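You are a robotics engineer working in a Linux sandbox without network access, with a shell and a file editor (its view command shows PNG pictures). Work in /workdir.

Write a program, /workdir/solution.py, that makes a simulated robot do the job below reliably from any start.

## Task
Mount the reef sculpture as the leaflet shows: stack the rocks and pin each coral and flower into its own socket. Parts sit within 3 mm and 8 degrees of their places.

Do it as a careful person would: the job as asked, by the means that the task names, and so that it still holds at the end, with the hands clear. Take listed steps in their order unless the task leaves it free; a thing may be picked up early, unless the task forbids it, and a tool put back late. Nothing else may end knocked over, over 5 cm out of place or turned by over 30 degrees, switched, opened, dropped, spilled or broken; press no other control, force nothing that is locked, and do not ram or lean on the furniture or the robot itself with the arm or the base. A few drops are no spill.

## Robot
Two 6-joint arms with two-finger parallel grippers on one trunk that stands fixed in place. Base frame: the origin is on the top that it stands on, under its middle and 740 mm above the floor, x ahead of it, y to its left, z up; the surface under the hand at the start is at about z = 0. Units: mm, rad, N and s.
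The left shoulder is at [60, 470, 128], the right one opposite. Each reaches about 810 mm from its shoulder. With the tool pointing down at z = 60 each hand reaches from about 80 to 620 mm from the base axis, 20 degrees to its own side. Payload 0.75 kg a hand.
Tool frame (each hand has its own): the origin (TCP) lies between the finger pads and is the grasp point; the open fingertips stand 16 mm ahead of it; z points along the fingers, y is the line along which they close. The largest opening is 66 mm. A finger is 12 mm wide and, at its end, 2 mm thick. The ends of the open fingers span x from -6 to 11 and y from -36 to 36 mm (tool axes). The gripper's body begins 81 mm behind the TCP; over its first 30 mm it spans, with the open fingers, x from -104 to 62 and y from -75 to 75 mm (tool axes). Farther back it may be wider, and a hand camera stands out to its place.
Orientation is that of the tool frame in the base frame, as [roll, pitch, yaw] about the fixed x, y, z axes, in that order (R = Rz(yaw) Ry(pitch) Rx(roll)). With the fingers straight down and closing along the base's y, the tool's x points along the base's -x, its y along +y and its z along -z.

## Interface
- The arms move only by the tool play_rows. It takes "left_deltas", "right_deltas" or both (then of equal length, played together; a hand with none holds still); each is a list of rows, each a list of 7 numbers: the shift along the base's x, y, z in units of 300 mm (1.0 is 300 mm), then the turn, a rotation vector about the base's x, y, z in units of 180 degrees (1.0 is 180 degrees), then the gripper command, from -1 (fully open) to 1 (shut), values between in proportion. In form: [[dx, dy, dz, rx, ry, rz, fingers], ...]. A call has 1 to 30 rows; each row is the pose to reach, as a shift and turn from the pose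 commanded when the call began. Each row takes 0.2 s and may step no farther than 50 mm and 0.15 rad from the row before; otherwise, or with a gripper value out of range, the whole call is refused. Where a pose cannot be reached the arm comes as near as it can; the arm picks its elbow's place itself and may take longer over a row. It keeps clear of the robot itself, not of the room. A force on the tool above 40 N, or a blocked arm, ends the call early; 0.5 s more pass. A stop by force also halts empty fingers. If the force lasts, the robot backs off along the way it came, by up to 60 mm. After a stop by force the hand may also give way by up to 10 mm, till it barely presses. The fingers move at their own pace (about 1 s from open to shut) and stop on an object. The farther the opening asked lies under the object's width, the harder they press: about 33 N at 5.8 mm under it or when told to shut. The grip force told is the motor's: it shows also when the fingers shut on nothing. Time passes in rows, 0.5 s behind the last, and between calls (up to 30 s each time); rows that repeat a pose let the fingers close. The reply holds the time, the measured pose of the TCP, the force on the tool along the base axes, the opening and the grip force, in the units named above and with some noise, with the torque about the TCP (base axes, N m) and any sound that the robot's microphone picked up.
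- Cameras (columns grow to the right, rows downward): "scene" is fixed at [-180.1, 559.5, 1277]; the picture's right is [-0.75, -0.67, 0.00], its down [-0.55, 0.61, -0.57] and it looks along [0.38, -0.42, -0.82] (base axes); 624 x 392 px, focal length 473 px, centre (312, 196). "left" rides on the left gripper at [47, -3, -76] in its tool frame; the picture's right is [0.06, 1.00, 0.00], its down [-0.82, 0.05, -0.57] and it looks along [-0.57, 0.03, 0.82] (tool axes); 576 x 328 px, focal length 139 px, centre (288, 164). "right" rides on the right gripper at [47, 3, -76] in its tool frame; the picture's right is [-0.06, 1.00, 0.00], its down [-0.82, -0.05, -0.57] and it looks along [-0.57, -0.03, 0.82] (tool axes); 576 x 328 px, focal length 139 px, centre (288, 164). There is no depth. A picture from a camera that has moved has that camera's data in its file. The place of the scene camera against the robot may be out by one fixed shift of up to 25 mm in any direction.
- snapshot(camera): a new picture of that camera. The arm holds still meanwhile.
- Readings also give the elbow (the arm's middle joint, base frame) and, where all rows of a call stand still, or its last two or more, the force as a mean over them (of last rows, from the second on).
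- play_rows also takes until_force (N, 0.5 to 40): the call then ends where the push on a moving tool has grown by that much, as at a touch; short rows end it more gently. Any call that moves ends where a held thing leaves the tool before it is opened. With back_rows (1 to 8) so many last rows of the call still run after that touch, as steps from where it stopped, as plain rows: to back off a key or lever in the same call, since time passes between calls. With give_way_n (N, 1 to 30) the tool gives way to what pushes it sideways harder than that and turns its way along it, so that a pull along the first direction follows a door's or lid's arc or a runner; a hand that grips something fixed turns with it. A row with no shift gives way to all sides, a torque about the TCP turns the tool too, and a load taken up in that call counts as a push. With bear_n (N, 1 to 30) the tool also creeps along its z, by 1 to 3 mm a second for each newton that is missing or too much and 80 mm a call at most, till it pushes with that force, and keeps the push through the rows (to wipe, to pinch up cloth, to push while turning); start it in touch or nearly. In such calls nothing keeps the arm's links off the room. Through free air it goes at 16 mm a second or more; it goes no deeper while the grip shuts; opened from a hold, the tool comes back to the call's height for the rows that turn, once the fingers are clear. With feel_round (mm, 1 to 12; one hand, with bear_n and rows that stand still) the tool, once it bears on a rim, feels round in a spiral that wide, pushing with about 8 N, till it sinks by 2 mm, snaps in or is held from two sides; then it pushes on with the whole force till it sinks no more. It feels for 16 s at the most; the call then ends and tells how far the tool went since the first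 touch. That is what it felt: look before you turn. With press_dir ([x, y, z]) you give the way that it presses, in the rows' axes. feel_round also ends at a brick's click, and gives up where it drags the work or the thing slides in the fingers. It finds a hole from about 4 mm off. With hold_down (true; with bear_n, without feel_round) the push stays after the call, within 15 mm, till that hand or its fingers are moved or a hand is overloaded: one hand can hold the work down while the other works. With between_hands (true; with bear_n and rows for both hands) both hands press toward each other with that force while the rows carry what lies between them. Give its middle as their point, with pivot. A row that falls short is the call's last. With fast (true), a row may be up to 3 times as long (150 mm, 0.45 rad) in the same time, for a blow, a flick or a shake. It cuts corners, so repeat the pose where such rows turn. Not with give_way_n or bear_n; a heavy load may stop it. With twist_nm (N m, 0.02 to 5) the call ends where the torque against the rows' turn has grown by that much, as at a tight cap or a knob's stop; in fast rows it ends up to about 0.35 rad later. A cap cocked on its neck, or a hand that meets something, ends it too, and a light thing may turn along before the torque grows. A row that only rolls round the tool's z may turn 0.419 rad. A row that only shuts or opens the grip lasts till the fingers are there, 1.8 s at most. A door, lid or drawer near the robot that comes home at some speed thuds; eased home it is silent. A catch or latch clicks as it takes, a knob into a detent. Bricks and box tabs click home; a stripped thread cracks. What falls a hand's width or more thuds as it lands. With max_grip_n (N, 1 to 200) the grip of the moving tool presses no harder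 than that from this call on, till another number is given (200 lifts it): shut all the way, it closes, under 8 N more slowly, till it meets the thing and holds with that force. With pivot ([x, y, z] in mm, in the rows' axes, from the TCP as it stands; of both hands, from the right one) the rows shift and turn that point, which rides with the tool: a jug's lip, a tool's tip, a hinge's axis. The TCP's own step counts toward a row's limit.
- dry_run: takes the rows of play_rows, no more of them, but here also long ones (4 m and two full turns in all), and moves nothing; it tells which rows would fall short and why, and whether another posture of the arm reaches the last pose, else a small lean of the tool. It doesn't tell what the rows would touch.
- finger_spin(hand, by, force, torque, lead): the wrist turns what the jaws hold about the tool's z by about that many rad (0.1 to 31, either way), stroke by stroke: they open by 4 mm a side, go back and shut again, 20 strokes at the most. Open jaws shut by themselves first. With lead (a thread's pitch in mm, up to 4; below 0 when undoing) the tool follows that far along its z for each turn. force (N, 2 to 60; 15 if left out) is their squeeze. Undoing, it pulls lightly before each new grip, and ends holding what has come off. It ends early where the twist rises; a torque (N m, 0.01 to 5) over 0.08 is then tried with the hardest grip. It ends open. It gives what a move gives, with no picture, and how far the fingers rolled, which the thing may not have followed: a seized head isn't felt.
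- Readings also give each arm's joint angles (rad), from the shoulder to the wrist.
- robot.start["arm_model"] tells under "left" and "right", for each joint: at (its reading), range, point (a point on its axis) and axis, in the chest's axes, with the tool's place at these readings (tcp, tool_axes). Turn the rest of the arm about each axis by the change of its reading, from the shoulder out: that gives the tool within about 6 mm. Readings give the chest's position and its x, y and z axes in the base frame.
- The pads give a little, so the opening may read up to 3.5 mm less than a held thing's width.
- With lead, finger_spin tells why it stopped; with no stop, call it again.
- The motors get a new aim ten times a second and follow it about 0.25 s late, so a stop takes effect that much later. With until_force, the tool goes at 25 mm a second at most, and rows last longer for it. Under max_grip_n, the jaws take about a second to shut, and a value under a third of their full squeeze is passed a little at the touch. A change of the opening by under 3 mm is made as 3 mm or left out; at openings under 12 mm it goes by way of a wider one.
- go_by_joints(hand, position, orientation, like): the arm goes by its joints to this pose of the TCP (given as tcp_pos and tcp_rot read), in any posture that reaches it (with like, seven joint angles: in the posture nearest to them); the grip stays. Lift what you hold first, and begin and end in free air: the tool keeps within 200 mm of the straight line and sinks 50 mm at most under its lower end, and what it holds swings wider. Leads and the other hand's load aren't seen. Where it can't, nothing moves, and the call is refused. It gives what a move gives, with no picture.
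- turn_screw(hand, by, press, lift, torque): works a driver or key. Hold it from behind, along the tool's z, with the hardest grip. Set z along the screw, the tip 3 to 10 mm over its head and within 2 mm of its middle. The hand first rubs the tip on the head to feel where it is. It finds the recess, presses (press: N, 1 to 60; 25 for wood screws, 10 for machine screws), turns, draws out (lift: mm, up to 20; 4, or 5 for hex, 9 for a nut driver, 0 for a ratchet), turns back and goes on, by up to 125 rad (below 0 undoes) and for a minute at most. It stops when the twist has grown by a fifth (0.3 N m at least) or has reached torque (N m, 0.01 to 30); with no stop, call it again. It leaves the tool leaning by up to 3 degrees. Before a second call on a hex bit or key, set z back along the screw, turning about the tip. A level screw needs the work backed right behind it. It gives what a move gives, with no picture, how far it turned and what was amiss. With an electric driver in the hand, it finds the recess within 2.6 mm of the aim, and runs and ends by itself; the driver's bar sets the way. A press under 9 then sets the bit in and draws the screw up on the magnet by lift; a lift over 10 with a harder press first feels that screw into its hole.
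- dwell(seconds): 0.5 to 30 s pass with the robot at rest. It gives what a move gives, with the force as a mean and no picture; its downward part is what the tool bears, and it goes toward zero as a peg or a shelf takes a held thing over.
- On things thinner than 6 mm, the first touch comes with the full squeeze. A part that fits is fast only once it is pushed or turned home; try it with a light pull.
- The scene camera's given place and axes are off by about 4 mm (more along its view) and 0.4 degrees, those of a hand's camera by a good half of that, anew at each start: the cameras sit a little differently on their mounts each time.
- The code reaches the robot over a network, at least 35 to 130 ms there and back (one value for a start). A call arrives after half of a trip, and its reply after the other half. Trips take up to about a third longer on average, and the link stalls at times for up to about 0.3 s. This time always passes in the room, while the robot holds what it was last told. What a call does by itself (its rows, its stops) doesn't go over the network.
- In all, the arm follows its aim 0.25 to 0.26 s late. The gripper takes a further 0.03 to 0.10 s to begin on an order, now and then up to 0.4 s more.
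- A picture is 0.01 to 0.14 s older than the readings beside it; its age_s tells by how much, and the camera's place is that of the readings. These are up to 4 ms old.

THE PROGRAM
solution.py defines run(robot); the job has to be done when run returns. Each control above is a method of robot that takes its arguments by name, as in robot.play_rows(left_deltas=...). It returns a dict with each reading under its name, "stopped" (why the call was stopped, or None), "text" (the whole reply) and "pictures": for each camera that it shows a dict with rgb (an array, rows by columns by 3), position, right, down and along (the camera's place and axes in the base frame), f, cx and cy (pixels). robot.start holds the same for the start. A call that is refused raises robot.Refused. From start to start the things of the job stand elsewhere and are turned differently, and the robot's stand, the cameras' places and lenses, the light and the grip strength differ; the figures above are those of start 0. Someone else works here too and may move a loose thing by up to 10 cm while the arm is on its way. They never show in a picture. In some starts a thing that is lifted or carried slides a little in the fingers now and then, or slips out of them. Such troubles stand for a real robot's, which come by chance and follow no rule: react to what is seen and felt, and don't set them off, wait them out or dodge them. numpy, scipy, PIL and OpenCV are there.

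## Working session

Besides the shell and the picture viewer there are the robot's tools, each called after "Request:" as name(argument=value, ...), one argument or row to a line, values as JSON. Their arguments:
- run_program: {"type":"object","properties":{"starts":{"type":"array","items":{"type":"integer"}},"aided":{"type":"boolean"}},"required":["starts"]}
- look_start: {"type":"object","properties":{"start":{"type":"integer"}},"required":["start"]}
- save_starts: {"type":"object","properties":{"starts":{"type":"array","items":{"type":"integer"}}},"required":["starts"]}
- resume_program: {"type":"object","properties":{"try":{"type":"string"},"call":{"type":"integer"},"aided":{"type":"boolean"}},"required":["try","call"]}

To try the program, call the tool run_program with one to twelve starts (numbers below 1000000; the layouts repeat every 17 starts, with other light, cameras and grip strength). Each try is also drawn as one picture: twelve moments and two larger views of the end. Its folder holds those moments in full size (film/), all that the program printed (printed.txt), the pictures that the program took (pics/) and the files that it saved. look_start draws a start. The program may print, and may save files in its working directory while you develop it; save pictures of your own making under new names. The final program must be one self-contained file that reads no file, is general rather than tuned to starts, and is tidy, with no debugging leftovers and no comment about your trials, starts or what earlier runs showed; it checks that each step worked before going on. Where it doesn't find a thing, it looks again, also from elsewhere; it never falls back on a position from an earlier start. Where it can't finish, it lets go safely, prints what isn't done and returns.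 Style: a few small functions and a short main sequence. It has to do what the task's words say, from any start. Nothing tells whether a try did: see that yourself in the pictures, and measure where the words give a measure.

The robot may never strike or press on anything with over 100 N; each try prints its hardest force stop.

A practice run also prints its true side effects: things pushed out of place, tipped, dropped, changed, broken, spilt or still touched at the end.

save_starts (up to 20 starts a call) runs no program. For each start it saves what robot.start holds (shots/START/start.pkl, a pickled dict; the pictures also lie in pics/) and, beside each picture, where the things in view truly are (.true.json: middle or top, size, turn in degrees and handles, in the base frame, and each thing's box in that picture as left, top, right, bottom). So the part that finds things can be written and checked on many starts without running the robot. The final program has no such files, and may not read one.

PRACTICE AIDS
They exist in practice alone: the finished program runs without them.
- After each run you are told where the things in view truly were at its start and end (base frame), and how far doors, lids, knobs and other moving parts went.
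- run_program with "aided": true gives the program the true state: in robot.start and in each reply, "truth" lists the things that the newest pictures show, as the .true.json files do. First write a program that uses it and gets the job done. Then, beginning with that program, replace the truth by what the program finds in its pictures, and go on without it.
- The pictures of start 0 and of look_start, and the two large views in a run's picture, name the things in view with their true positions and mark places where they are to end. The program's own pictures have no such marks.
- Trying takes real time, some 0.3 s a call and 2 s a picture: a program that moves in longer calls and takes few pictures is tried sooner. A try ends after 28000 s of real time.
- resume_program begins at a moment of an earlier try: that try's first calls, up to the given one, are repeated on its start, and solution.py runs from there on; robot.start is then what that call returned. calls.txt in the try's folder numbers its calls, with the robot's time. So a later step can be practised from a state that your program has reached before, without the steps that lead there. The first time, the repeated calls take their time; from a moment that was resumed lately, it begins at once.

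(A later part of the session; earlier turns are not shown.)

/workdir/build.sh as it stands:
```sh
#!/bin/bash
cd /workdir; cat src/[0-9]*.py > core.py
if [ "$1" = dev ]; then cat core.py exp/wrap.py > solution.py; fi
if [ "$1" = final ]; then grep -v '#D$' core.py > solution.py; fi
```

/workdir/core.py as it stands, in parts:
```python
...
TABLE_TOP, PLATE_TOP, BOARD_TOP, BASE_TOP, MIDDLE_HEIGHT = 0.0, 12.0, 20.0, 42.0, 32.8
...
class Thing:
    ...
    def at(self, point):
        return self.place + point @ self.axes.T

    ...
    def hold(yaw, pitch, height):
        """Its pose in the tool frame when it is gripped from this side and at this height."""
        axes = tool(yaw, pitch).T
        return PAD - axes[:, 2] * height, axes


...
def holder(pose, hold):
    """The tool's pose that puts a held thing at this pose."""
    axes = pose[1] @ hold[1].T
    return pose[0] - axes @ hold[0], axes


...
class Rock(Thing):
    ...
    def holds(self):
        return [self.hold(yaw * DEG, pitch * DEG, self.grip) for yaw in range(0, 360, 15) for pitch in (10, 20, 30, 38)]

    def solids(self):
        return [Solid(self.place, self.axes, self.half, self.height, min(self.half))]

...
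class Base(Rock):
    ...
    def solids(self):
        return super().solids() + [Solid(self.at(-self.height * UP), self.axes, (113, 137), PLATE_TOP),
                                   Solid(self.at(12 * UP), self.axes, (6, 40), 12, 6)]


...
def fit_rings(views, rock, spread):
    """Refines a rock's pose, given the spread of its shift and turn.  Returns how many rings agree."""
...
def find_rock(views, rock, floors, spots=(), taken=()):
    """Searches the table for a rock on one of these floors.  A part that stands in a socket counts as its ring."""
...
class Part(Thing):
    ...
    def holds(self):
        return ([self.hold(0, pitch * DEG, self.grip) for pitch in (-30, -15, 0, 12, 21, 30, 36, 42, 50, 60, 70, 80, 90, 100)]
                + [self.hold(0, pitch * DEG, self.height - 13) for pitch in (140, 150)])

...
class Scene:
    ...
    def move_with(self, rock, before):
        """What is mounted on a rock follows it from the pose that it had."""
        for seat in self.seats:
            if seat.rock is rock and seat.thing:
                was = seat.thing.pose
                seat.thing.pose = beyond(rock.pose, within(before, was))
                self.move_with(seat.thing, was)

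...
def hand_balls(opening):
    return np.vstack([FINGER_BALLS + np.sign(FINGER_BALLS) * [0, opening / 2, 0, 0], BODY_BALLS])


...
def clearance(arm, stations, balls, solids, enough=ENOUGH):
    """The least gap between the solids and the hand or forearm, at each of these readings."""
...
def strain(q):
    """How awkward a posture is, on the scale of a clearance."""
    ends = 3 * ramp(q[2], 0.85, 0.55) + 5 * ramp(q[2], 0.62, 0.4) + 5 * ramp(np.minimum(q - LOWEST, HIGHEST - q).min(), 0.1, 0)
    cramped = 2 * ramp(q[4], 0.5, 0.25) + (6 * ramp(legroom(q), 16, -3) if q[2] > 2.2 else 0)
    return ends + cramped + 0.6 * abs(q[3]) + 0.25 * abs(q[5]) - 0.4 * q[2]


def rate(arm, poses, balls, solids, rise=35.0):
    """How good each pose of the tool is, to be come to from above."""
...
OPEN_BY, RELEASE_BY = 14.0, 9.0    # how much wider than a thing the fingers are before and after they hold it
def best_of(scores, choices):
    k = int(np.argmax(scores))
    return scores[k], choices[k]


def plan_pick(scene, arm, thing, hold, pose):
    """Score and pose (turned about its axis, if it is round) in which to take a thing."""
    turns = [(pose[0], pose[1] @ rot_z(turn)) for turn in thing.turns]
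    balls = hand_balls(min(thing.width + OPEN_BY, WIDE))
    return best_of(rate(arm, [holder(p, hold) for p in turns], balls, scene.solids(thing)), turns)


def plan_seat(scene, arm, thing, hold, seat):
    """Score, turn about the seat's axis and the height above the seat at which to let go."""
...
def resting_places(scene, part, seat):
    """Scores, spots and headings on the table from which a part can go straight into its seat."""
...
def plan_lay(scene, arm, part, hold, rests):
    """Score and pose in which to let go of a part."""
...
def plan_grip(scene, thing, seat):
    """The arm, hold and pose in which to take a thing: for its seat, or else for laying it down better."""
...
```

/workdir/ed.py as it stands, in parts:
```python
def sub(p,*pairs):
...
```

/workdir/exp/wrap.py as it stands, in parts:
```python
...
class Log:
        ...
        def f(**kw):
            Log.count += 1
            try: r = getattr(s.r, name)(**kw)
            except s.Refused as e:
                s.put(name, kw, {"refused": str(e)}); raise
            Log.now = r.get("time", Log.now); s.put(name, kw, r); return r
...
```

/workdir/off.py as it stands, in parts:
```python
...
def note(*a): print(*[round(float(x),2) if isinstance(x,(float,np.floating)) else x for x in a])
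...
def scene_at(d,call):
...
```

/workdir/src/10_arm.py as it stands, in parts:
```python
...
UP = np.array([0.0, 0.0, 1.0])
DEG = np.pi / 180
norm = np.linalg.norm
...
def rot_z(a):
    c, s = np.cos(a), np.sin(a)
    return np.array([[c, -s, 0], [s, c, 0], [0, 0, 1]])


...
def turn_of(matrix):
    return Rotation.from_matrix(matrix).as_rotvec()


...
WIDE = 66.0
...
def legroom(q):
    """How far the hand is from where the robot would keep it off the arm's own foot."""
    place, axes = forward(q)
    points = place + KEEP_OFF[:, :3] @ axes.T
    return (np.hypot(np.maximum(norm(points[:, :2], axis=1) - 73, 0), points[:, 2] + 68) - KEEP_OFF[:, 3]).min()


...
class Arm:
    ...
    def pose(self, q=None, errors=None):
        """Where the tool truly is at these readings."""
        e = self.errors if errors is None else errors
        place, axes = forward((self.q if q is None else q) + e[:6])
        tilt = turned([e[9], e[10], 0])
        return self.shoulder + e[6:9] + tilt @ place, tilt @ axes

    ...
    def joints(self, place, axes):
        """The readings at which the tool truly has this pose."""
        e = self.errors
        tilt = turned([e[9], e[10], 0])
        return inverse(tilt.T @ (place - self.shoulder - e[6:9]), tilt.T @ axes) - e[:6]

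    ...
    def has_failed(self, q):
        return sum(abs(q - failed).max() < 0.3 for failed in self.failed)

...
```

```bash
cd /workdir; cat src/70_act.py; cat ed.py show.sh seg.sh traj.py tr.py off.py g2.py
```

```text
# ---------------------------------------------------------------- going and looking

def park(scene, arm):
    goal = arm.joints([300, 470 * arm.sign, 260], tool(0, 0))
    if abs(goal - arm.q).max() > 0.12:
        arm.travel(route(scene, arm, goal))


def go(scene, arm, goal):
    """Takes an arm to these readings, once the other one is out of the way."""
    park(scene, scene.arms[arm is scene.arms[0]])
    arm.travel(route(scene, arm, goal))


def look_from(scene, arm, stations):
    views = []
    for q in stations:
        go(scene, arm, q)
        views.append(arm.look())
    return views


def lookouts(scene, arm):
    """Readings from which to look over an arm's half of the table; they shift from one survey to the next."""
    n = scene.surveys - 1
    for x, y, z, yaw, pitch in LOOKOUTS:
        usual, shifted = (arm.joints([x + k * np.cos(2.4 * n), y * arm.sign + k * np.sin(2.4 * n), z],
                                     tool((k / 2 * np.sin(1.7 * n) - yaw * arm.sign) * DEG, pitch * DEG)) for k in (0, 30))
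        free = n and allowed(shifted) and strain(shifted) < 3 and clearance(arm, [shifted], hand_balls(WIDE), scene.solids(), 20.0) >= 20
        yield shifted if free else usual


def survey(scene):
    """Looks over the table with the free hands."""
    views, scene.surveys = [], scene.surveys + 1
    for arm in scene.arms:
        if not arm.held:
            arm.opening = WIDE
            views += look_from(scene, arm, list(lookouts(scene, arm)))
    scene.locate(views)
    scene.fresh = True
    for seat in scene.seats:
        for thing in scene.things():
            if (not seat.thing and not thing.mounted and thing.name == seat.name
                    and norm(thing.place - seat.pose[0]) < 5):
                is_seated(scene, thing, seat, views)


def look_around(scene, thing, count=3):
    """Close pictures of a thing, by the arm on its side as far as it can take them."""
    point, views = thing.middle(), []
    for arm in sorted(scene.arms, key=lambda a: norm(a.shoulder - point) + 0.2 * norm(a.pose()[0] - point)):
        if len(views) < 2:
            arm.opening = WIDE
            views += look_from(scene, arm, plan_looks(scene, arm, thing, count - len(views)))
    return views


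def examine(scene, thing):
    """Measures from close by how a loose thing rests, and its neighbours too."""
    views = look_around(scene, thing)
    if isinstance(thing, Rock):
        found = thing.refit(scene, views, at_rest(thing, 3))
    else:
        guess = thing.middle()
        others = [part for part in scene.parts if part is not thing]
        spots = [place for kind, place, _ in coloured_spots(views, 2) if TINTS[kind] == TINTS[thing.name]
                 and norm(place - guess) < min([50] + [norm(place - part.middle()) for part in others])]
        trials = []
        for middle in spots[:2] + [guess]:
            thing.place = thing.place + middle - thing.middle()
            trials.append((scene.identify(views, thing), thing.pose))
            if trials[-1][0] > 0.6:
                break
        agreement, thing.pose = max(trials, key=lambda trial: trial[0])
        found = agreement > 0.4
        for part in others:
            if not part.mounted and norm(part.middle() - thing.middle()) < 70:
                before = part.pose
                if len(scene.outlines(views, part)) < 2 or scene.identify(views, part) < 0.4:
                    part.pose = before
    note("examined", thing.name, found, thing.place, round(np.arccos(thing.axes[2, 2]) / DEG), round(heading(thing.axes[:, 2]) / DEG))  #D
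    if not found:
        raise Trouble(f"the {thing.name} is not where it was")


# ---------------------------------------------------------------- handling things

HOVER = 35.0
SEARCH = [(0, 0), (0, 0), (2.5, 0), (-2.5, 0), (0, 2.5), (0, -2.5), (4.5, 0), (-4.5, 0)]


def check_hold(scene, arm, view, shift=(0.7, 1.2, 4.0)):
    """Makes sure that the thing is still in the fingers, and measures how it sits there."""
    thing = arm.held
    if arm.width < thing.width - 12:
        arm.held = None
        raise Trouble(f"the {thing.name} has slipped out")
    thing.pose = beyond(view.tool, arm.hold)
    spread = np.kron(np.eye(2), rot_z(heading(view.tool[1][:, 1]))) * [*shift, 0.05, 0.02, 0.02]
    if thing.refit(scene, [view], spread):
        note("      hold", thing.place - beyond(view.tool, arm.hold)[0], turn_of(within(view.tool, thing.pose)[1] @ arm.hold[1].T) / DEG, arm.width)  #D
        arm.hold = within(view.tool, thing.pose)
    else:
        note("      hold not seen")  #D


def pick(scene, thing, seat):
    scene.fresh, seat.chosen = False, thing
    examine(scene, thing)
    arm, hold, thing.pose = plan_grip(scene, thing, seat)
    arm.opening = min(thing.width + OPEN_BY, WIDE)
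    place, axes = holder(thing.pose, hold)
    go(scene, arm, arm.joints(place + HOVER * UP, axes))
    expected = thing.place
    if not thing.refit(scene, [arm.look()], at_rest(thing, 3)) or norm(thing.place - expected) > 8:
        raise Trouble(f"the {thing.name} is not where it was")
    place, axes = holder(thing.pose, hold)
    arm.settle(place + 20 * UP, axes, 2.0)
    arm.failed.append(arm.joints(place, axes))
    miss = arm.settle(place, axes)
    if norm(miss[:2]) > 4 or miss[2] > 4:
        raise Trouble(f"the fingers do not get to the {thing.name}")
    note("      at grip", arm.pose()[0] - place)  #D
    arm.grip(0)
    if abs(arm.width - thing.width) > 7:
        raise Trouble(f"the fingers missed the {thing.name}")
    arm.failed.pop()
    offset, turn = within(arm.pose(), thing.pose)
    arm.held, arm.hold, arm.origin = thing, (offset - (offset + thing.grip * turn[:, 2]) * [0, 1, 0], turn), thing.pose
    arm.creep(arm.pose()[0] + 16 * UP, axes, 3.0)
    arm.creep(place + HOVER * UP, axes, 6.0)
    check_hold(scene, arm, arm.look())


def lower(arm, place, axes):
    """Lowers the tool gently to a pose; returns by how much it is held up."""
    short = arm.creep(place, axes, 2.5)[2]
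    return short if short < 1 else arm.creep(place - 4 * UP, axes, 2.5)[2] - 4


def let_go(arm, by):
    """Eases off, opens the fingers and draws them up."""
    width = arm.width
    arm.ease()
    arm.grip(min(width + by, WIDE))
    arm.held = None
    place, axes = arm.pose()
    arm.creep(place + HOVER * UP, axes, 5.0)


def over(arm, target, height, step=(0, 0)):
    """The tool's pose that has the held thing so high above a target pose, and a step ahead and aside."""
    place, axes = holder((target[0] + height * UP, target[1]), arm.hold)
    return place + rot_z(heading(-axes[:, 0]))[:, :2] @ step, axes


def shows(scene, arm, q, point):
    """Whether the full hand's camera has a point in plain sight at these readings."""
    held = arm.held.moved(beyond(arm.pose(q), arm.hold))
    return not hidden(scene.solids() + held.solids(), point, beyond(arm.pose(q), arm.lens())[0], 6)


def sighted(scene, arm, seat):
    """Takes a picture of the held thing and its seat.  Returns the seat's pose as seen there, or None."""
    view, rock = arm.look(), copy(seat.rock)
    check_hold(scene, arm, view)
    if isinstance(arm.held, Rock):
        rings = fit_rings([view], rock, np.diag([2, 2, 0.5, 0.002, 0.002, 0.01]))
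        note("      seat", rings, rock.at(seat.point) - seat.pose[0])  #D
        return (rock.at(seat.point), rock.axes) if rings else None
    socket = seat.pose[0] + PIN * UP
    ring = ring_near([view], socket, 5.0) if shows(scene, arm, view.q, socket) else None
    note("      ring", shows(scene, arm, view.q, socket), None if ring is None else ring - socket)  #D
    return None if ring is None else (ring - PIN * UP, rock.axes)


def vantage(scene, arm, target):
    """Readings near a socket from which it shows past the held part, or None."""
    for step, height in product([(0, 0), (14, 0), (28, 0), (42, 0), (0, 28), (0, -28)], (34, 55)):
        q = arm.joints(*over(arm, target, PIN + height, step))
        if allowed(q) and clearance(arm, [q], balls_of(arm), scene.solids()) > 5 and shows(scene, arm, q, target[0] + PIN * UP):
            return q
    return None


def set_in(scene, arm, seat, turn, short):
    """Brings the held thing over its seat, sights the seat from there, feels the thing in and lets go."""
    def target():
        return beyond(seen or seat.pose, (0 * UP, rot_z(turn)))

    def lowered_to(height):
        return height + lower(arm, *over(arm, target(), height, step))

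    thing, seen = arm.held, None
    above = arm.joints(*over(arm, target(), thing.entry + 34))
    aside = vantage(scene, arm, target()) if isinstance(thing, Part) else None
    go(scene, arm, above if aside is None else aside)
    seen = sighted(scene, arm, seat)
    if abs(above - arm.q).max() > 0.04:
        go(scene, arm, above)
    for step in SEARCH:
        if seen or scene.fresh:
            arm.settle(*over(arm, target(), thing.entry + 17), 2.0)
        seen = sighted(scene, arm, seat) or seen
        if not (seen or scene.fresh):
            raise Trouble(f"the place of the {seat.name} is not where it was")
        arm.settle(*over(arm, target(), thing.entry + 4, step))
        note("      over", step, arm.pose()[0] - over(arm, target(), 0, step)[0])  #D
        if lowered_to(thing.entry - 7) < thing.entry - 3 and lowered_to(short) < thing.entry - 5:
            note("      in", arm.pose()[0] - over(arm, target(), short, step)[0])  #D
            thing.pose = target()
            return let_go(arm, RELEASE_BY)
        note("      held up", arm.pose()[0] - over(arm, target(), 0, step)[0])  #D
        arm.look()  #D
        arm.bias = np.zeros(3)
        arm.creep(*over(arm, target(), thing.entry + 28, step))
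    raise Trouble(f"the {thing.name} does not go in")


def put_down(scene, arm, seat):
    """Sets a rock back where it was; lays a part on the table, where it can be gripped for its seat."""
    thing = arm.held
    pose = arm.origin
    if isinstance(thing, Part):
        score, way = plan_lay(scene, arm, thing, arm.hold, resting_places(scene, thing, seat))
        note("lay", score, way and way[0], way and way[1][:, 2])  #D
        pose = way if score > -np.inf else pose
    seat.lays += 1
    place, axes = holder(pose, arm.hold)
    go(scene, arm, arm.joints(place + HOVER * UP, axes))
    arm.settle(place + 8 * UP, axes, 2.0)
    lower(arm, place, axes)
    thing.pose = pose
    let_go(arm, OPEN_BY)


def is_seated(scene, thing, seat, views):
    """Measures whether a thing sits in its seat, and notes it."""
    thing.pose = seat.pose
    if isinstance(thing, Rock):
        rock = copy(seat.rock)
        spread = np.diag([2, 2, 2, 0.02, 0.02, 0.02])
        there = rock.refit(scene, views, at_rest(rock, 2)) and thing.refit(scene, views, spread)
        offset, turn = within((rock.at(seat.point), rock.axes), thing.pose)
        thing.pose = beyond(seat.pose, (offset, turn))
        note("seated", thing.name, there, offset, turn_of(turn) / DEG)  #D
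        thing.mounted = there and norm(offset) < 2.5 and norm(turn_of(turn)) < 4 * DEG
    elif thing.name == "lily":
        thing.mounted = is_covered(views, thing.at(PIN * UP))
    else:
        there = thing.refit(scene, views, np.diag([0.6, 0.6, 3, 0.01, 0.01, 0]))
        note("seated", thing.name, there, thing.place - seat.pose[0])  #D
        thing.mounted = there and thing.place[2] - seat.pose[0][2] < 3
        thing.pose = seat.pose if thing.mounted else thing.pose
    seat.thing = thing if thing.mounted else None
    return thing.mounted


def sub(p,*pairs):
    import glob
    p=glob.glob(f'/workdir/src/{p}*')[0];s=open(p).read()
    for a,b in zip(pairs[::2],pairs[1::2]):
        if isinstance(a,tuple):
            i=s.index(a[0]);j=s.index(a[1],i+1) if a[1] else len(s);s=s[:i]+b+s[j:]
        else:
            assert s.count(a)==1,(p,s.count(a),a);s=s.replace(a,b)
    open(p,'w').write(s)
#!/bin/bash
grep -v '^\[[0-9]* [0-9]*s\] \(rose\|coral\|dahlia\|frill\|sponge\|lily\|board\|leaflet\|base\|middle rock\|peak rock\) ' runs/$1/out.txt | sed 's/np.float64(\([^)]*\))/\1/g; s/ [0-9]*s\]/]/; s/  */ /g' | cut -c1-170
#!/bin/bash
./show.sh $1 | awk -F'[][]' -v a=$2 -v b=$3 '$2+0>=a && $2+0<=b' | grep -v "${4:- fit }"
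from off import *
d,lo,hi=sys.argv[1],int(sys.argv[2]),int(sys.argv[3])
S=scene_at(d,lo);c0=max(k for k in scenes(d) if k<=lo);f=open(f'runs/{d}/log.pkl','rb')
for k in range(hi+1):
    n,kw,r=pickle.load(f)
    if k<=c0: continue
    for a in S.arms:
        rows=kw.get(a.side+'_deltas')
        if 'left_tcp_pos' in r: a.read(r)
        if n=='go_by_joints' and kw['hand']==a.side and 'refused' not in r: a.aim=inverse(np.array(kw['position'])-a.shoulder,Rotation.from_euler('xyz',kw['orientation']).as_matrix())
        if rows and 'refused' not in r:
            p,ax=forward(a.aim);R=np.array(rows[-1]);a.aim=inverse(p+R[:3]*300,turned(R[3:6]*np.pi)@ax)
            if k>=lo: print(k,len(rows),'tcp',np.round(a.pose()[0],1),'aim-tcp',np.round(forward(a.aim)[0]-forward(a.q)[0],1),'dq',np.round((a.aim-droop(a.q)-a.q)*1000).astype(int),'F',r[a.side+'_ft_force'],a.width,r['stopped'] or '')
    if k>=lo and n!='play_rows': print(k,n)
from off import *
d=sys.argv[1];calls=[int(x) for x in sys.argv[3:]];f=open(f'runs/{d}/log.pkl','rb')
for k in range(max(calls)+1):
    n,kw,r=pickle.load(f)
    if k in calls: print(k,n,[(t['name'][7:12],*np.round(t['centre']).astype(int).tolist()) for t in r.get('truth') or [] if sys.argv[2] in t['name']])
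import pickle,os,time,sys
from core import *
np.set_printoptions(precision=2,suppress=True,linewidth=170)
def sheet(ims,cols,out='v/a.png',scale=1,interp=cv2.INTER_CUBIC):
    ims=[np.dstack([i]*3) if i.ndim==2 else i for i in ims]
    h=max(i.shape[0] for i in ims);w=max(i.shape[1] for i in ims)
    W=np.zeros((h*((len(ims)+cols-1)//cols),w*cols,3),np.uint8)
    for k,i in enumerate(ims): W[h*(k//cols):h*(k//cols)+i.shape[0],w*(k%cols):w*(k%cols)+i.shape[1]]=np.clip(i,0,255)
    if scale!=1: W=cv2.resize(W,None,fx=scale,fy=scale,interpolation=interp)
    cv2.imwrite(out,W[...,::-1])
class Stub: pass
def survey6(s,fresh=False):
    L=pickle.load(open(f'runs/006_start{s}/log.pkl','rb'));r=Stub();r.start=L[0][1]
    arms=[Arm(r,h) for h in ('left','right')];f=f'v/cal{s}.npy'
    if os.path.exists(f) and not fresh:
        for a,e in zip(arms,np.load(f)): a.errors=e
    V=[View(arms[e[1]=='right'],e[2]['pictures'][e[1]]) for e in L if e[0]=='snap' and e[1]!='scene']
    if not arms[0].errors.any():
        t=time.time();calibrate(arms,V);np.save(f,[a.errors for a in arms]);print('cal',s,time.time()-t)
        for a in arms: print(a.errors*np.r_[[57.3]*6,1,1,1,57.3,57.3,1,1,1,[57.3]*3])
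    truth={}
    for e in L:
        if e[0]=='snap':
            for t in e[2].get('truth') or []: truth[str(t['centre'])]=t
    return arms,V,list(truth.values())
def setgrey(arms,V):
    for a in arms:
        c=[x.sample(grid([350,-40,42],25,5)) for x in V if x.arm is a];a.grey=np.median(np.vstack([k[s] for k,s in c]),0)
NM={'pinned rose':'rose','pinned tube sponge':'sponge','pinned dahlia':'dahlia','pinned lettuce coral':'frill','pinned branch coral':'coral'}
SHIFT={0:(7.5,0,0),2:(1,-3,0),7:(0,0,0),9:(-1,0,0),14:(-1.5,-1,0),15:(-4,0,0)}
def readlog(d):
    f=open(f'runs/{d}/log.pkl','rb');L=[]
    while True:
        try: e=pickle.load(f)
        except Exception: return L
        L.append(e)
def pics(r):
    return {**r,'pictures':{k:{**p,'rgb':cv2.imdecode(p['rgb'],-1)} for k,p in (r.get('pictures') or {}).items()}}
def logviews(d,cal=None):
    L=readlog(d);r=Stub();r.start=pics(L[0][2]);arms=[Arm(r,h) for h in ('left','right')];V={}
    for a,e in zip(arms,np.load(f'runs/{d}/cal.npy') if cal is None else cal): a.errors=e
    for k,(n,kw,rep) in enumerate(L):
        if 'left_tcp_pos' in rep:
            for a in arms: a.read(rep)
        if n=='snapshot' and kw['camera']!='scene':
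            V[k]=View(arms[kw['camera']=='right'],pics(rep)['pictures'][kw['camera']]);V[k].poses=[(*a.pose(),a.width,a.q) for a in arms];V[k].truth=rep.get('truth')
    return arms,V,L
import core
def note(*a): print(*[round(float(x),2) if isinstance(x,(float,np.floating)) else x for x in a])
core.note=note
def scene6(s):
    arms,V,T=survey6(s);r=Stub();r.start=pickle.load(open(f'runs/006_start{s}/log.pkl','rb'))[0][1]
    S=Scene(r);S.arms=arms;core.calibrate=lambda a,v:0;S.locate(V);return S,V,T
def scenes(d):
    f=open(f'runs/{d}/scenes.pkl','rb');D={}
    while True:
        try: k,x=pickle.load(f);D[k]=x
        except Exception: return D
def scene_at(d,call):
    D=scenes(d);x=D[max(k for k in D if k<=call)]
    r=Stub();r.start=pics(pickle.load(open(f'runs/{d}/log.pkl','rb'))[2]);S=Scene(r)
    T=list(S.rocks)+[Part(n,p,a) for n,p,a,m in x['things'][3:]]
    for t,(n,p,a,m) in zip(T,x['things']): t.place,t.axes,t.mounted=p,a,m
    S.parts=T[3:]
    for a,v in zip(S.arms,x['arms']): vars(a).update(v);a.held=None if v['held'] is None else T[v['held']]
    S.seats=[Seat(n,S.rocks[k],p) for n,k,p,t in x['seats']]
    for s,(n,k,p,t) in zip(S.seats,x['seats']): s.thing=None if t is None else T[t]
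    for k,l in x['solids'].items():
        o=[]
        for v in l: s=Solid.__new__(Solid);vars(s).update(v);o.append(s)
        setattr(S,k,o)
    return S
def views_of(d,S,lo,hi):
    V={};keep=[(a.q,a.width) for a in S.arms];f=open(f'runs/{d}/log.pkl','rb')
    for k in range(hi+1):
        try: n,kw,rep=pickle.load(f)
        except Exception: break
        if 'left_tcp_pos' in rep:
            for a in S.arms: a.read(rep)
        if k>=lo and n=='snapshot' and kw['camera']!='scene':
            V[k]=View(S.arms[kw['camera']=='right'],pics(rep)['pictures'][kw['camera']]);V[k].truth=rep.get('truth')
    for a,(q,w) in zip(S.arms,keep): a.q,a.width=q,w
    return V
def crop(v,p,half=30,n=200):
    along=unit(p-v.eye);ac=unit(np.cross(along,UP));dn=np.cross(along,ac)
    t=np.linspace(-half,half,n);P=p+t[None,:,None]*ac+t[:,None,None]*dn
    return v.sample(P)[0]
def ovis(S,v,part,scale=4):
    """picture | shown | drawn of a part in one view"""
    os_=S.outlines([v],part)
    if not os_: return None
    o=os_[0];centre=o.eye+o.frame[:,2]*o.depth
    rgb,seen=v.sample(centre+PATCH@o.frame[:,:2].T)
    xy=np.linalg.lstsq(AROUND,o.reach,rcond=None)[0].T;ij=np.rint((xy-PATCH[0,0])/1.2).astype(int)
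    A=np.zeros((*PATCH.shape[:2],3));A[...,2]=90
    A[ij[:,0],ij[:,1]]=np.c_[o.shown,o.drawn(part.place,part.axes[:,2]),0*o.shown]*255
    t=lambda a:cv2.resize(np.ascontiguousarray(np.swapaxes(a,0,1)).astype(np.float32),None,fx=scale,fy=scale,interpolation=cv2.INTER_CUBIC)
    return np.hstack([t(rgb),t(A)])
def cached6(s):
    f=f'v/scene6_{s}.pkl'
    if not os.path.exists(f):
        S,V,T=scene6(s)
        for a in S.arms: a.robot=None
        pickle.dump((S,V,T),open(f,'wb'))
    return pickle.load(open(f,'rb'))
from off import *
np.set_printoptions(precision=1)
S=scene_at(sys.argv[1],int(sys.argv[2]))
t=min(S.parts,key=lambda p:norm(p.place[:2]-[float(sys.argv[3]),float(sys.argv[4])]));print(t.name,t.place,t.axes[:,2])
print([(p.name,p.place.round()) for p in S.parts if p is not t and norm(p.place-t.place)<100])
sol=S.solids(t);names=[f'furn{k}' for k in range(len(S.furniture))]+['board']*2+['leaflet']+[x.name for x in S.things() if x is not t for s in x.solids()]
for a in S.arms:
 for height,w in ((t.grip,t.width+14),(t.grip,t.width+7),(17,15+10),(7,16)):
  o=[]
  for pitch in range(-170,180,10):
    h=t.hold(0,pitch*DEG,height)
    P=[holder((t.place,t.axes@rot_z(turn)),h) for turn in t.turns];Q=[(k,a.joints(*p)) for k,p in enumerate(P) if p[1][2,2]<-0.3];Q=[(k,q) for k,q in Q if allowed(q)]
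    if not Q: continue
    c=clearance(a,[q for _,q in Q],hand_balls(w),sol);k=c.argmax();q=Q[k][1]
    g=[clearance(a,[q],hand_balls(w),[s])[0] for s in sol]
    o.append((round(float(c[k]),1),pitch,round(float(P[Q[k][0]][1][2,1]),2),names[np.argmin(g)]))
  print(a.side,height,w,sorted(o)[::-1][:4])
```

```bash
cd /workdir; export OMP_NUM_THREADS=1 OPENBLAS_NUM_THREADS=1; nproc; cat g1.py; ./show.sh 016_start14 | grep -v ' fit ' | tail -30; python3 - <<'E'
from off import *
for d in ('016_start14','016_start2','016_start4','014_start4','014_start1','014_start2','014_start7'):
    print(d,[l.strip()[:80] for l in open(f'runs/{d}/out.txt') if 'TROUBLE' in l])
E
```

```text
1
from off import *
S=scene_at('016_start14',int(sys.argv[1]))
t=min(S.parts,key=lambda p:norm(p.place[:2]-[float(sys.argv[2]),float(sys.argv[3])]));print(t.name,t.place,t.axes[:,2])
print([(p.name,p.place.round()) for p in S.parts if p is not t and norm(p.place-t.place)<120])
for a in S.arms:
  for h in t.holds():
    sc,pose=plan_pick(S,a,t,h,t.pose)
    if sc>-np.inf:
        P=holder(pose,h);q=a.joints(*P);print(a.side,round(np.degrees(np.arctan2(-h[1][0,2],-h[1][2,2]))),round(sc,1),'q',q,'leg',legroom(q).round(),'tool z',P[1][:,2])
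[1577] ===== lily peak rock [ 0. 0. -13.]
[1583] lily [(0.73, 0), (0.57, 54), (0.56, 54), (0.55, 54)]
[1583] examined lily True [ 317.6 -269.4 6.8] 0 148
[1583] grip lily right score 9.22 pick 7.12 hold 30.0
[1592] at grip [-0.1 0.5 -0.5]
[1596] hold [ 0.9 -0. -0.7] [-0. -1.6 0. ] 36.0
[1596] seat plan 7.01 (1.0471975511965976, 0.0)
[1598] hold [ 1.1 0.3 -1. ] [ 0.5 -1.4 -0.3] 36.0
[1598] ring True [-1.2 -1.1 0. ]
[1602] hold [ 0.5 1. -0.1] [-0.1 -2. 0. ] 36.0
[1602] ring True [-1.2 -1.3 0. ]
[1609] over (0, 0) [-0. -0.8 15.3]
[1611] then [1.7 1.9 6.7]
[1613] in [2.4 1.3 1.8]
[1622] covered 0.0 False
[1622] covered 0.0 False
[1622] ===== rose base [-85.6 -34.3 -13. ]
[1628] rose [(0.68, 180), (0.61, 58), (0.61, 58), (0.59, 58)]
[1628] examined rose True [ 166.7 -393.4 33.2] 180 -132
[1628] grip rose right score -10.6 pick -11.43 hold 150.0
[1629] short can: row 22 (row 22: the arm would meet the robot's body; short by 16.0 mm and 0.0 rad)
right joint
[1632] short can: row 5 (row 5: the arm would meet the robot's body; short by 4.0 mm and 0.0 rad)
right joints a
[1634] short can: row 2 (row 2: the arm would meet the robot's body; short by 5.0 mm and 0.0 rad)
right joints a
[1636] short can: row 1 (row 1: the arm would meet the robot's body; short by 3.0 mm and 0.017 rad)
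right joints
[1637] TROUBLE the right arm cannot take that posture
Not mounted: rose, rose
016_start14 ['[242 344s] TROUBLE the rose does not sit right', '[697 999s] TROUBLE the right arm cannot take that posture', '[801 1127s] TROUBLE the right arm was stopped: None', '[909 1270s] TROUBLE the right arm cannot take that posture', '[1228 1733s] TROUBLE the rose cannot be gripped where it is', '[1335 1866s] TROUBLE the rose cannot be gripped where it is', '[1440 1994s] TROUBLE the rose cannot be gripped where it is', '[1637 2272s] TROUBLE the right arm cannot take that posture']
016_start2 ['[270 385s] TROUBLE the right arm was stopped: stopped in row 14 (right hand): th', '[506 702s] TROUBLE the sponge does not sit right', '[620 850s] TROUBLE the fingers do not get to the sponge', '[735 1003s] TROUBLE the fingers do not get to the sponge', '[1457 2091s] TROUBLE out of place: rose', '[1563 2232s] TROUBLE the rose cannot be gripped where it is', '[1812 2592s] TROUBLE out of place: dahlia', '[1929 2749s] TROUBLE the fingers do not get to the dahlia']
016_start4 ['[328 490s] TROUBLE the frill does not sit right', '[434 631s] TROUBLE the frill cannot be gripped where it is', '[541 775s] TROUBLE the frill cannot be gripped where it is', '[1132 1655s] TROUBLE the rose is not where it was', '[1381 2032s] TROUBLE the lily does not sit right', '[1485 2171s] TROUBLE the frill cannot be gripped where it is', '[1590 2309s] TROUBLE the frill cannot be gripped where it is', '[1697 2454s] TROUBLE the frill cannot be gripped where it is']
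014_start4 ['[350 547s] TROUBLE the place of the sponge is not where it was', '[916 1413s] TROUBLE the left arm was stopped: stopped in row 4 (left hand): the ', '[1016 1530s] TROUBLE a part is not in sight', '[1114 1647s] TROUBLE a part is not in sight', '[1219 1783s] TROUBLE the lily is not where it was', '[1318 1896s] TROUBLE a part is not in sight', '[1416 2011s] TROUBLE a part is not in sight', '[1514 2126s] TROUBLE a part is not in sight']
014_start1 ['[332 450s] TROUBLE the frill does not go in', '[1005 1441s] TROUBLE the lily does not sit right', '[1103 1548s] TROUBLE a part is not in sight', '[1201 1659s] TROUBLE a part is not in sight', '[1299 1769s] TROUBLE a part is not in sight', '[1397 1880s] TROUBLE a part is not in sight', '[1495 1990s] TROUBLE a part is not in sight', '[1593 2100s] TROUBLE a part is not in sight']
014_start2 ['[232 336s] TROUBLE row 1 steps farther than a row can; nothing moved', '[233 336s] TROUBLE row 1 steps farther than a row can; nothing moved', '[234 336s] TROUBLE row 1 steps farther than a row can; nothing moved', '[235 336s] TROUBLE row 1 steps farther than a row can; nothing moved', '[236 336s] TROUBLE row 1 steps farther than a row can; nothing moved', '[237 336s] TROUBLE row 1 steps farther than a row can; nothing moved', '[238 336s] TROUBLE row 1 steps farther than a row can; nothing moved', '[239 336s] TROUBLE row 1 steps farther than a row can; nothing moved']
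014_start7 ['[489 770s] TROUBLE the sponge is not where it was', '[841 1321s] TROUBLE the place of the sponge is not where it was', '[1035 1612s] TROUBLE the lily does not sit right', '[1133 1727s] TROUBLE a part is not in sight', '[1231 1845s] TROUBLE a part is not in sight', '[1329 1965s] TROUBLE a part is not in sight', '[1427 2083s] TROUBLE a part is not in sight', '[1525 2201s] TROUBLE a part is not in sight']
```

```bash
cd /workdir; export OMP_NUM_THREADS=1 OPENBLAS_NUM_THREADS=1; python3 - <<'E'
from ed import sub
sub('40', '''        return ([self.hold(0, pitch * DEG, self.grip) for pitch in (-30, -15, 0, 12, 21, 30, 36, 42, 50, 60, 70, 80, 90, 100)]
                + [self.hold(0, pitch * DEG, self.height - 13) for pitch in (140, 150)])
''','''        """The first seven suit a socket best; the last are for a part that stands on its head."""
        pitches = (12, 21, 30, 36, 42, 50, 60, 0, -15, -30, 70, 80, 90, 100, 115, -45, -60, -75, -90, -110)
        return ([self.hold(0, pitch * DEG, self.grip) for pitch in pitches]
                + [self.hold(0, pitch * DEG, self.height - 13) for pitch in (140, 150, 165, 180, -165, -150, -140)])
''')
sub('60', '''            if gap > 0.3:
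                scores[k] = gap - max(3 - gap, 0) - strain(q) - 15 * abs(poses[k][1][2, 1]) - 4 * arm.has_failed(q)
''','''            if gap > -3:
                tight = max(3 - gap, 0) + 10 * (gap < 0.3)
                scores[k] = gap - tight - strain(q) - 15 * abs(poses[k][1][2, 1]) - 4 * arm.has_failed(q)
''',
('    """Score and pose (turned about its axis','def plan_seat'),'''    """Score, pose (turned about its axis, if it is round) and opening with which to take a thing."""
    turns = [(pose[0], pose[1] @ rot_z(turn)) for turn in thing.turns]
    openings = np.minimum(thing.width + np.array([OPEN_BY, OPEN_BY / 2]), WIDE)
    wide, narrow = (rate(arm, [holder(p, hold) for p in turns], hand_balls(w), scene.solids(thing)) for w in openings)
    return best_of(np.r_[wide, narrow - 4], list(product(openings, turns)))


''',
'part.holds()[3:10]','part.holds()[:7]',
'''    ways = list(product(rests, (part.rest_tilts[0], 80, 100)))
''','''    ways = list(product(rests, (part.rest_tilts[0], 80, 100, 180)))
''',
'''score - 0.03 * (tilt - part.rest_tilts[0]) for''','''score - 0.03 * (tilt - part.rest_tilts[0]) - 8 * (tilt == 180) for''',
'''    """The arm, hold and pose in which to take a thing''','''    """The arm, hold, opening and pose with which to take a thing''',
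'score, (_, pose, arm, hold) = best_of','score, (_, (opening, pose), arm, hold) = best_of',
'''-hold[1][2, 2])))  #D''','''-hold[1][2, 2])), opening)  #D''',
'    return arm, hold, pose\n','    return arm, hold, opening, pose\n',
'Score, pose (turned about its axis, if it is round) and opening with which','Score, opening and pose (turned about its axis, if it is round) with which')
sub('70','''    arm, hold, thing.pose = plan_grip(scene, thing, seat)
    arm.opening = min(thing.width + OPEN_BY, WIDE)
''','''    arm, hold, opening, thing.pose = plan_grip(scene, thing, seat)
    arm.opening = opening
''')
sub('35','''    fit_rings(views, rock, np.diag([2, 2, 1, 0.004, 0.004, 0.02]))
    note(rock.name, [round(float(f[0]), 2) for f in found], rock.place, turn_of(rock.axes) / DEG)  #D
''','''    rings = fit_rings(views, rock, np.diag([2, 2, 1, 0.004, 0.004, 0.02]))
    note(rock.name, [round(float(f[0]), 2) for f in found], rock.place, turn_of(rock.axes) / DEG, rings)  #D
    return rings
''','''    """Searches the table for a rock on one of these floors.  A part that stands in a socket counts as its ring."""''',
'''    """Searches the table for a rock on one of these floors; a mounted part counts as a ring.  Returns the rings seen."""''')
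sub('50','''        find_rock(views, self.base, [PLATE_TOP], spots)
        gold''','''        rings = find_rock(views, self.base, [PLATE_TOP], spots)
        gold''','''        self.move_with(self.base, before)
''','''        if rings < 4 and norm(self.base.at(Base.sockets) - before[0] - Base.sockets @ before[1].T, axis=1).max() < 6:
            self.base.pose = before
        self.move_with(self.base, before)
''')
sub('90','PATIENCE = 8 ','PATIENCE = 10 ')
E
./build.sh dev; cat > g3.py <<'E'
from off import *
np.set_printoptions(precision=1)
S=scene_at(sys.argv[1],int(sys.argv[2]))
for a in S.arms: a.failed=[]
t=min(S.parts,key=lambda p:norm(p.place[:2]-[float(sys.argv[3]),float(sys.argv[4])]));print(t.name,t.place,t.axes[:,2])
seat=[s for s in S.seats if s.name==t.name and not s.thing][0]
t0=time.time();a,h,o,p=plan_grip(S,t,seat);P=holder(p,h);q=a.joints(*P);print(time.time()-t0,q,legroom(q),legroom(a.joints(P[0]+35*UP,P[1])),P[1][:,2],clearance(a,[q],hand_balls(o),S.solids(t)))
a.held,a.hold=t,h
print(plan_seat(S,a,t,h,seat)[0]);sc,w=plan_lay(S,a,t,h,resting_places(S,t,seat));print(sc,w and (w[0],w[1][:,2]))
E
python3 g3.py 016_start14 1622 167 -394; grep -a "^\[434.*frill" runs/016_start4/out.txt | head; grep -a "^\[156[0-9].*rose" runs/016_start2/out.txt | head
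```

```text
rose [ 166.9 -395.2   33.7] [-0.  0. -1.]
grip rose right score -3.96 pick -4.78 hold 150.0 39.0
1.937063455581665 [ 0.5 -0.   2.5  0.1  1.2  0.1] 11.13762908244216 0.560256447115016 [-0.5 -0.2 -0.9] [1.4]
-inf
4.761937536013959 (array([ 120.4, -112.6,   21.7]), array([-0.9, -0.3, -0.2]))
[434 631s]     frill [(np.float64(0.85), 64), (np.float64(0.85), 64), (np.float64(0.84), 64), (np.float64(0.84), 64)]
[434 631s] examined frill True [423.9  32.2  44.4] 64 -96
[434 631s] TROUBLE the frill cannot be gripped where it is
[1563 2232s] examined rose True [416.7 -21.7  44.7] 58 39
[1563 2232s] TROUBLE the rose cannot be gripped where it is
```

```bash
cd /workdir; export OMP_NUM_THREADS=1 OPENBLAS_NUM_THREADS=1; cat >> g3.py <<'E'
a.held=None
for a in S.arms:
  for h in t.holds():
    sc,(o,pose)=plan_pick(S,a,t,h,t.pose)
    if sc>-np.inf:
        P=holder(pose,h);q=a.joints(*P);print(a.side,round(np.degrees(np.arctan2(-h[1][0,2],-h[1][2,2]))),o,round(sc,1),'q',q,'leg',legroom(q).round(),legroom(a.joints(P[0]+35*UP,P[1])).round(),'tool z',P[1][:,2],clearance(a,[q],hand_balls(o),S.solids(t)))
E
python3 g3.py 016_start14 1622 167 -394; python3 g3.py 016_start4 434 424 32;  python3 g3.py 016_start2 1563 417 -22
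```

```text
rose [ 166.9 -395.2   33.7] [-0.  0. -1.]
grip rose right score -3.96 pick -4.78 hold 150.0 39.0
1.9727745056152344 [ 0.5 -0.   2.5  0.1  1.2  0.1] 11.13762908244216 0.560256447115016 [-0.5 -0.2 -0.9] [1.4]
-inf
4.761937536013959 (array([ 120.4, -112.6,   21.7]), array([-0.9, -0.3, -0.2]))
right 140 46.0 -15.2 q [0.5 0.1 2.4 0.1 1.3 0.1] leg 14.0 3.0 tool z [-0.6 -0.2 -0.8] [-1.2]
right 150 39.0 -4.8 q [ 0.5 -0.   2.5  0.1  1.2  0.1] leg 11.0 1.0 tool z [-0.5 -0.2 -0.9] [1.4]
right 165 46.0 -2.9 q [ 0.6 -0.3  2.7  0.1  1.   0.1] leg -0.0 3.0 tool z [-0.2 -0.1 -1. ] [2.1]
frill [423.9  32.2  44.4] [-0.1 -0.9  0.4]
grip frill right score -8.13 pick -9.7 hold 21.0 39.0
1.5844635963439941 [0.7 0.6 1.4 0.8 0.8 2.2] 314.9868571538167 318.55696344105473 [-0.   0.7 -0.7] [1.2]
-inf
7.237435965739888 (array([ 135.3, -106.6,    2.7]), array([0.2, 0.9, 0.4]))
right 12 39.0 -32.1 q [0.8 0.5 1.7 1.5 0.4 0.6] leg 344.0 348.0 tool z [ 0.2  0.8 -0.6] [-2.7]
right 21 39.0 -9.7 q [0.7 0.6 1.4 0.8 0.8 2.2] leg 315.0 319.0 tool z [-0.   0.7 -0.7] [1.2]
right 30 39.0 -10.8 q [0.8 0.7 1.2 0.6 1.  2.4] leg 326.0 332.0 tool z [-0.1  0.6 -0.8] [0.6]
right 36 39.0 -21.6 q [0.8 0.7 1.1 0.5 1.1 2.5] leg 336.0 342.0 tool z [-0.1  0.5 -0.9] [0.2]
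right 42 39.0 -22.4 q [0.8 0.8 0.9 0.4 1.2 2.6] leg 347.0 354.0 tool z [-0.2  0.4 -0.9] [-0.1]
right 50 39.0 -24.1 q [0.8 0.9 0.8 0.2 1.4 2.6] leg 362.0 371.0 tool z [-0.1  0.3 -1. ] [-1.9]
right 0 39.0 -7.1 q [ 0.7  0.6  1.7  1.7  0.7 -2.1] leg 348.0 353.0 tool z [ 0.1  0.9 -0.4] [0.4]
right -15 39.0 -9.5 q [ 0.7  0.6  1.5  1.   0.7 -1.2] leg 372.0 379.0 tool z [-0.   0.8 -0.6] [1.2]
right -30 39.0 -10.4 q [ 0.8  0.7  1.2  0.6  1.  -0.8] leg 393.0 400.0 tool z [-0.1  0.6 -0.8] [0.6]
right -45 39.0 -22.5 q [ 0.8  0.9  0.8  0.4  1.3 -0.5] leg 415.0 422.0 tool z [-0.2  0.4 -0.9] [-0.3]
rose [416.7 -21.7  44.7] [0.7 0.5 0.5]
grip rose left score -8.61 pick -7.31 hold 60.0 39.0
2.7718427181243896 [-0.9  0.8  1.   0.   1.1 -1.4] 390.5608481011505 397.2143628928179 [ 0.2 -0.2 -1. ] [2.]
-4.655263518003108
-2.352896339446515 (array([136.8,  18.4,   2.5]), array([ 0.1, -0.8,  0.5]))
left 21 39.0 -15.1 q [-0.7  1.   0.7 -0.7  1.5 -0.9] leg 404.0 409.0 tool z [-0.4 -0.5 -0.8] [0.3]
left 30 39.0 -23.7 q [-0.7  1.   0.7 -0.5  1.5 -1.1] leg 402.0 408.0 tool z [-0.3 -0.4 -0.9] [-0.1]
left 36 39.0 -22.7 q [-0.7  0.9  0.8 -0.4  1.4 -1.1] leg 399.0 406.0 tool z [-0.2 -0.4 -0.9] [-0.1]
left 42 39.0 -10.7 q [-0.8  0.8  0.8 -0.3  1.3 -1.2] leg 397.0 403.0 tool z [-0.1 -0.4 -0.9] [0.5]
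left 50 39.0 -7.5 q [-0.8  0.8  0.9 -0.2  1.2 -1.3] leg 394.0 400.0 tool z [ 0.  -0.3 -1. ] [1.9]
left 60 39.0 -7.3 q [-0.9  0.8  1.   0.   1.1 -1.4] leg 391.0 397.0 tool z [ 0.2 -0.2 -1. ] [2.]
left -15 39.0 -32.0 q [-0.6  1.   0.6 -0.8  1.6  2.5] leg 405.0 411.0 tool z [-0.5 -0.6 -0.7] [-1.5]
left -30 39.0 -23.9 q [-0.7  1.   0.7 -0.5  1.5  2. ] leg 401.0 407.0 tool z [-0.3 -0.4 -0.9] [-0.1]
left 70 46.0 -22.6 q [-0.9  0.7  1.   0.2  1.1 -1.6] leg 388.0 395.0 tool z [ 0.3 -0.1 -0.9] [-2.6]
left -45 39.0 -9.7 q [-0.8  0.8  0.9 -0.3  1.3  1.9] leg 395.0 401.0 tool z [-0.  -0.3 -0.9] [1.]
left -60 39.0 -7.4 q [-0.9  0.8  1.   0.   1.1  1.7] leg 390.0 396.0 tool z [ 0.2 -0.2 -1. ] [2.]
right 70 39.0 -28.3 q [ 0.7  0.9  0.8  0.7  1.3 -0.4] leg 431.0 438.0 tool z [-0.3  0.5 -0.8] [-1.3]
right 80 39.0 -32.9 q [ 0.6  0.8  1.   0.9  1.2 -0.7] leg 417.0 423.0 tool z [-0.3  0.7 -0.6] [-2.9]
right 90 39.0 -32.6 q [ 0.6  0.8  1.3  1.1  1.  -0.9] leg 402.0 409.0 tool z [-0.2  0.8 -0.5] [-2.7]
right 100 46.0 -28.3 q [ 0.6  0.7  1.5  1.4  0.9 -1.2] leg 388.0 394.0 tool z [-0.1  0.9 -0.4] [-2.5]
right -75 39.0 -29.7 q [0.7 0.8 1.  0.7 1.2 2.6] leg 342.0 349.0 tool z [-0.3  0.6 -0.8] [-1.9]
```

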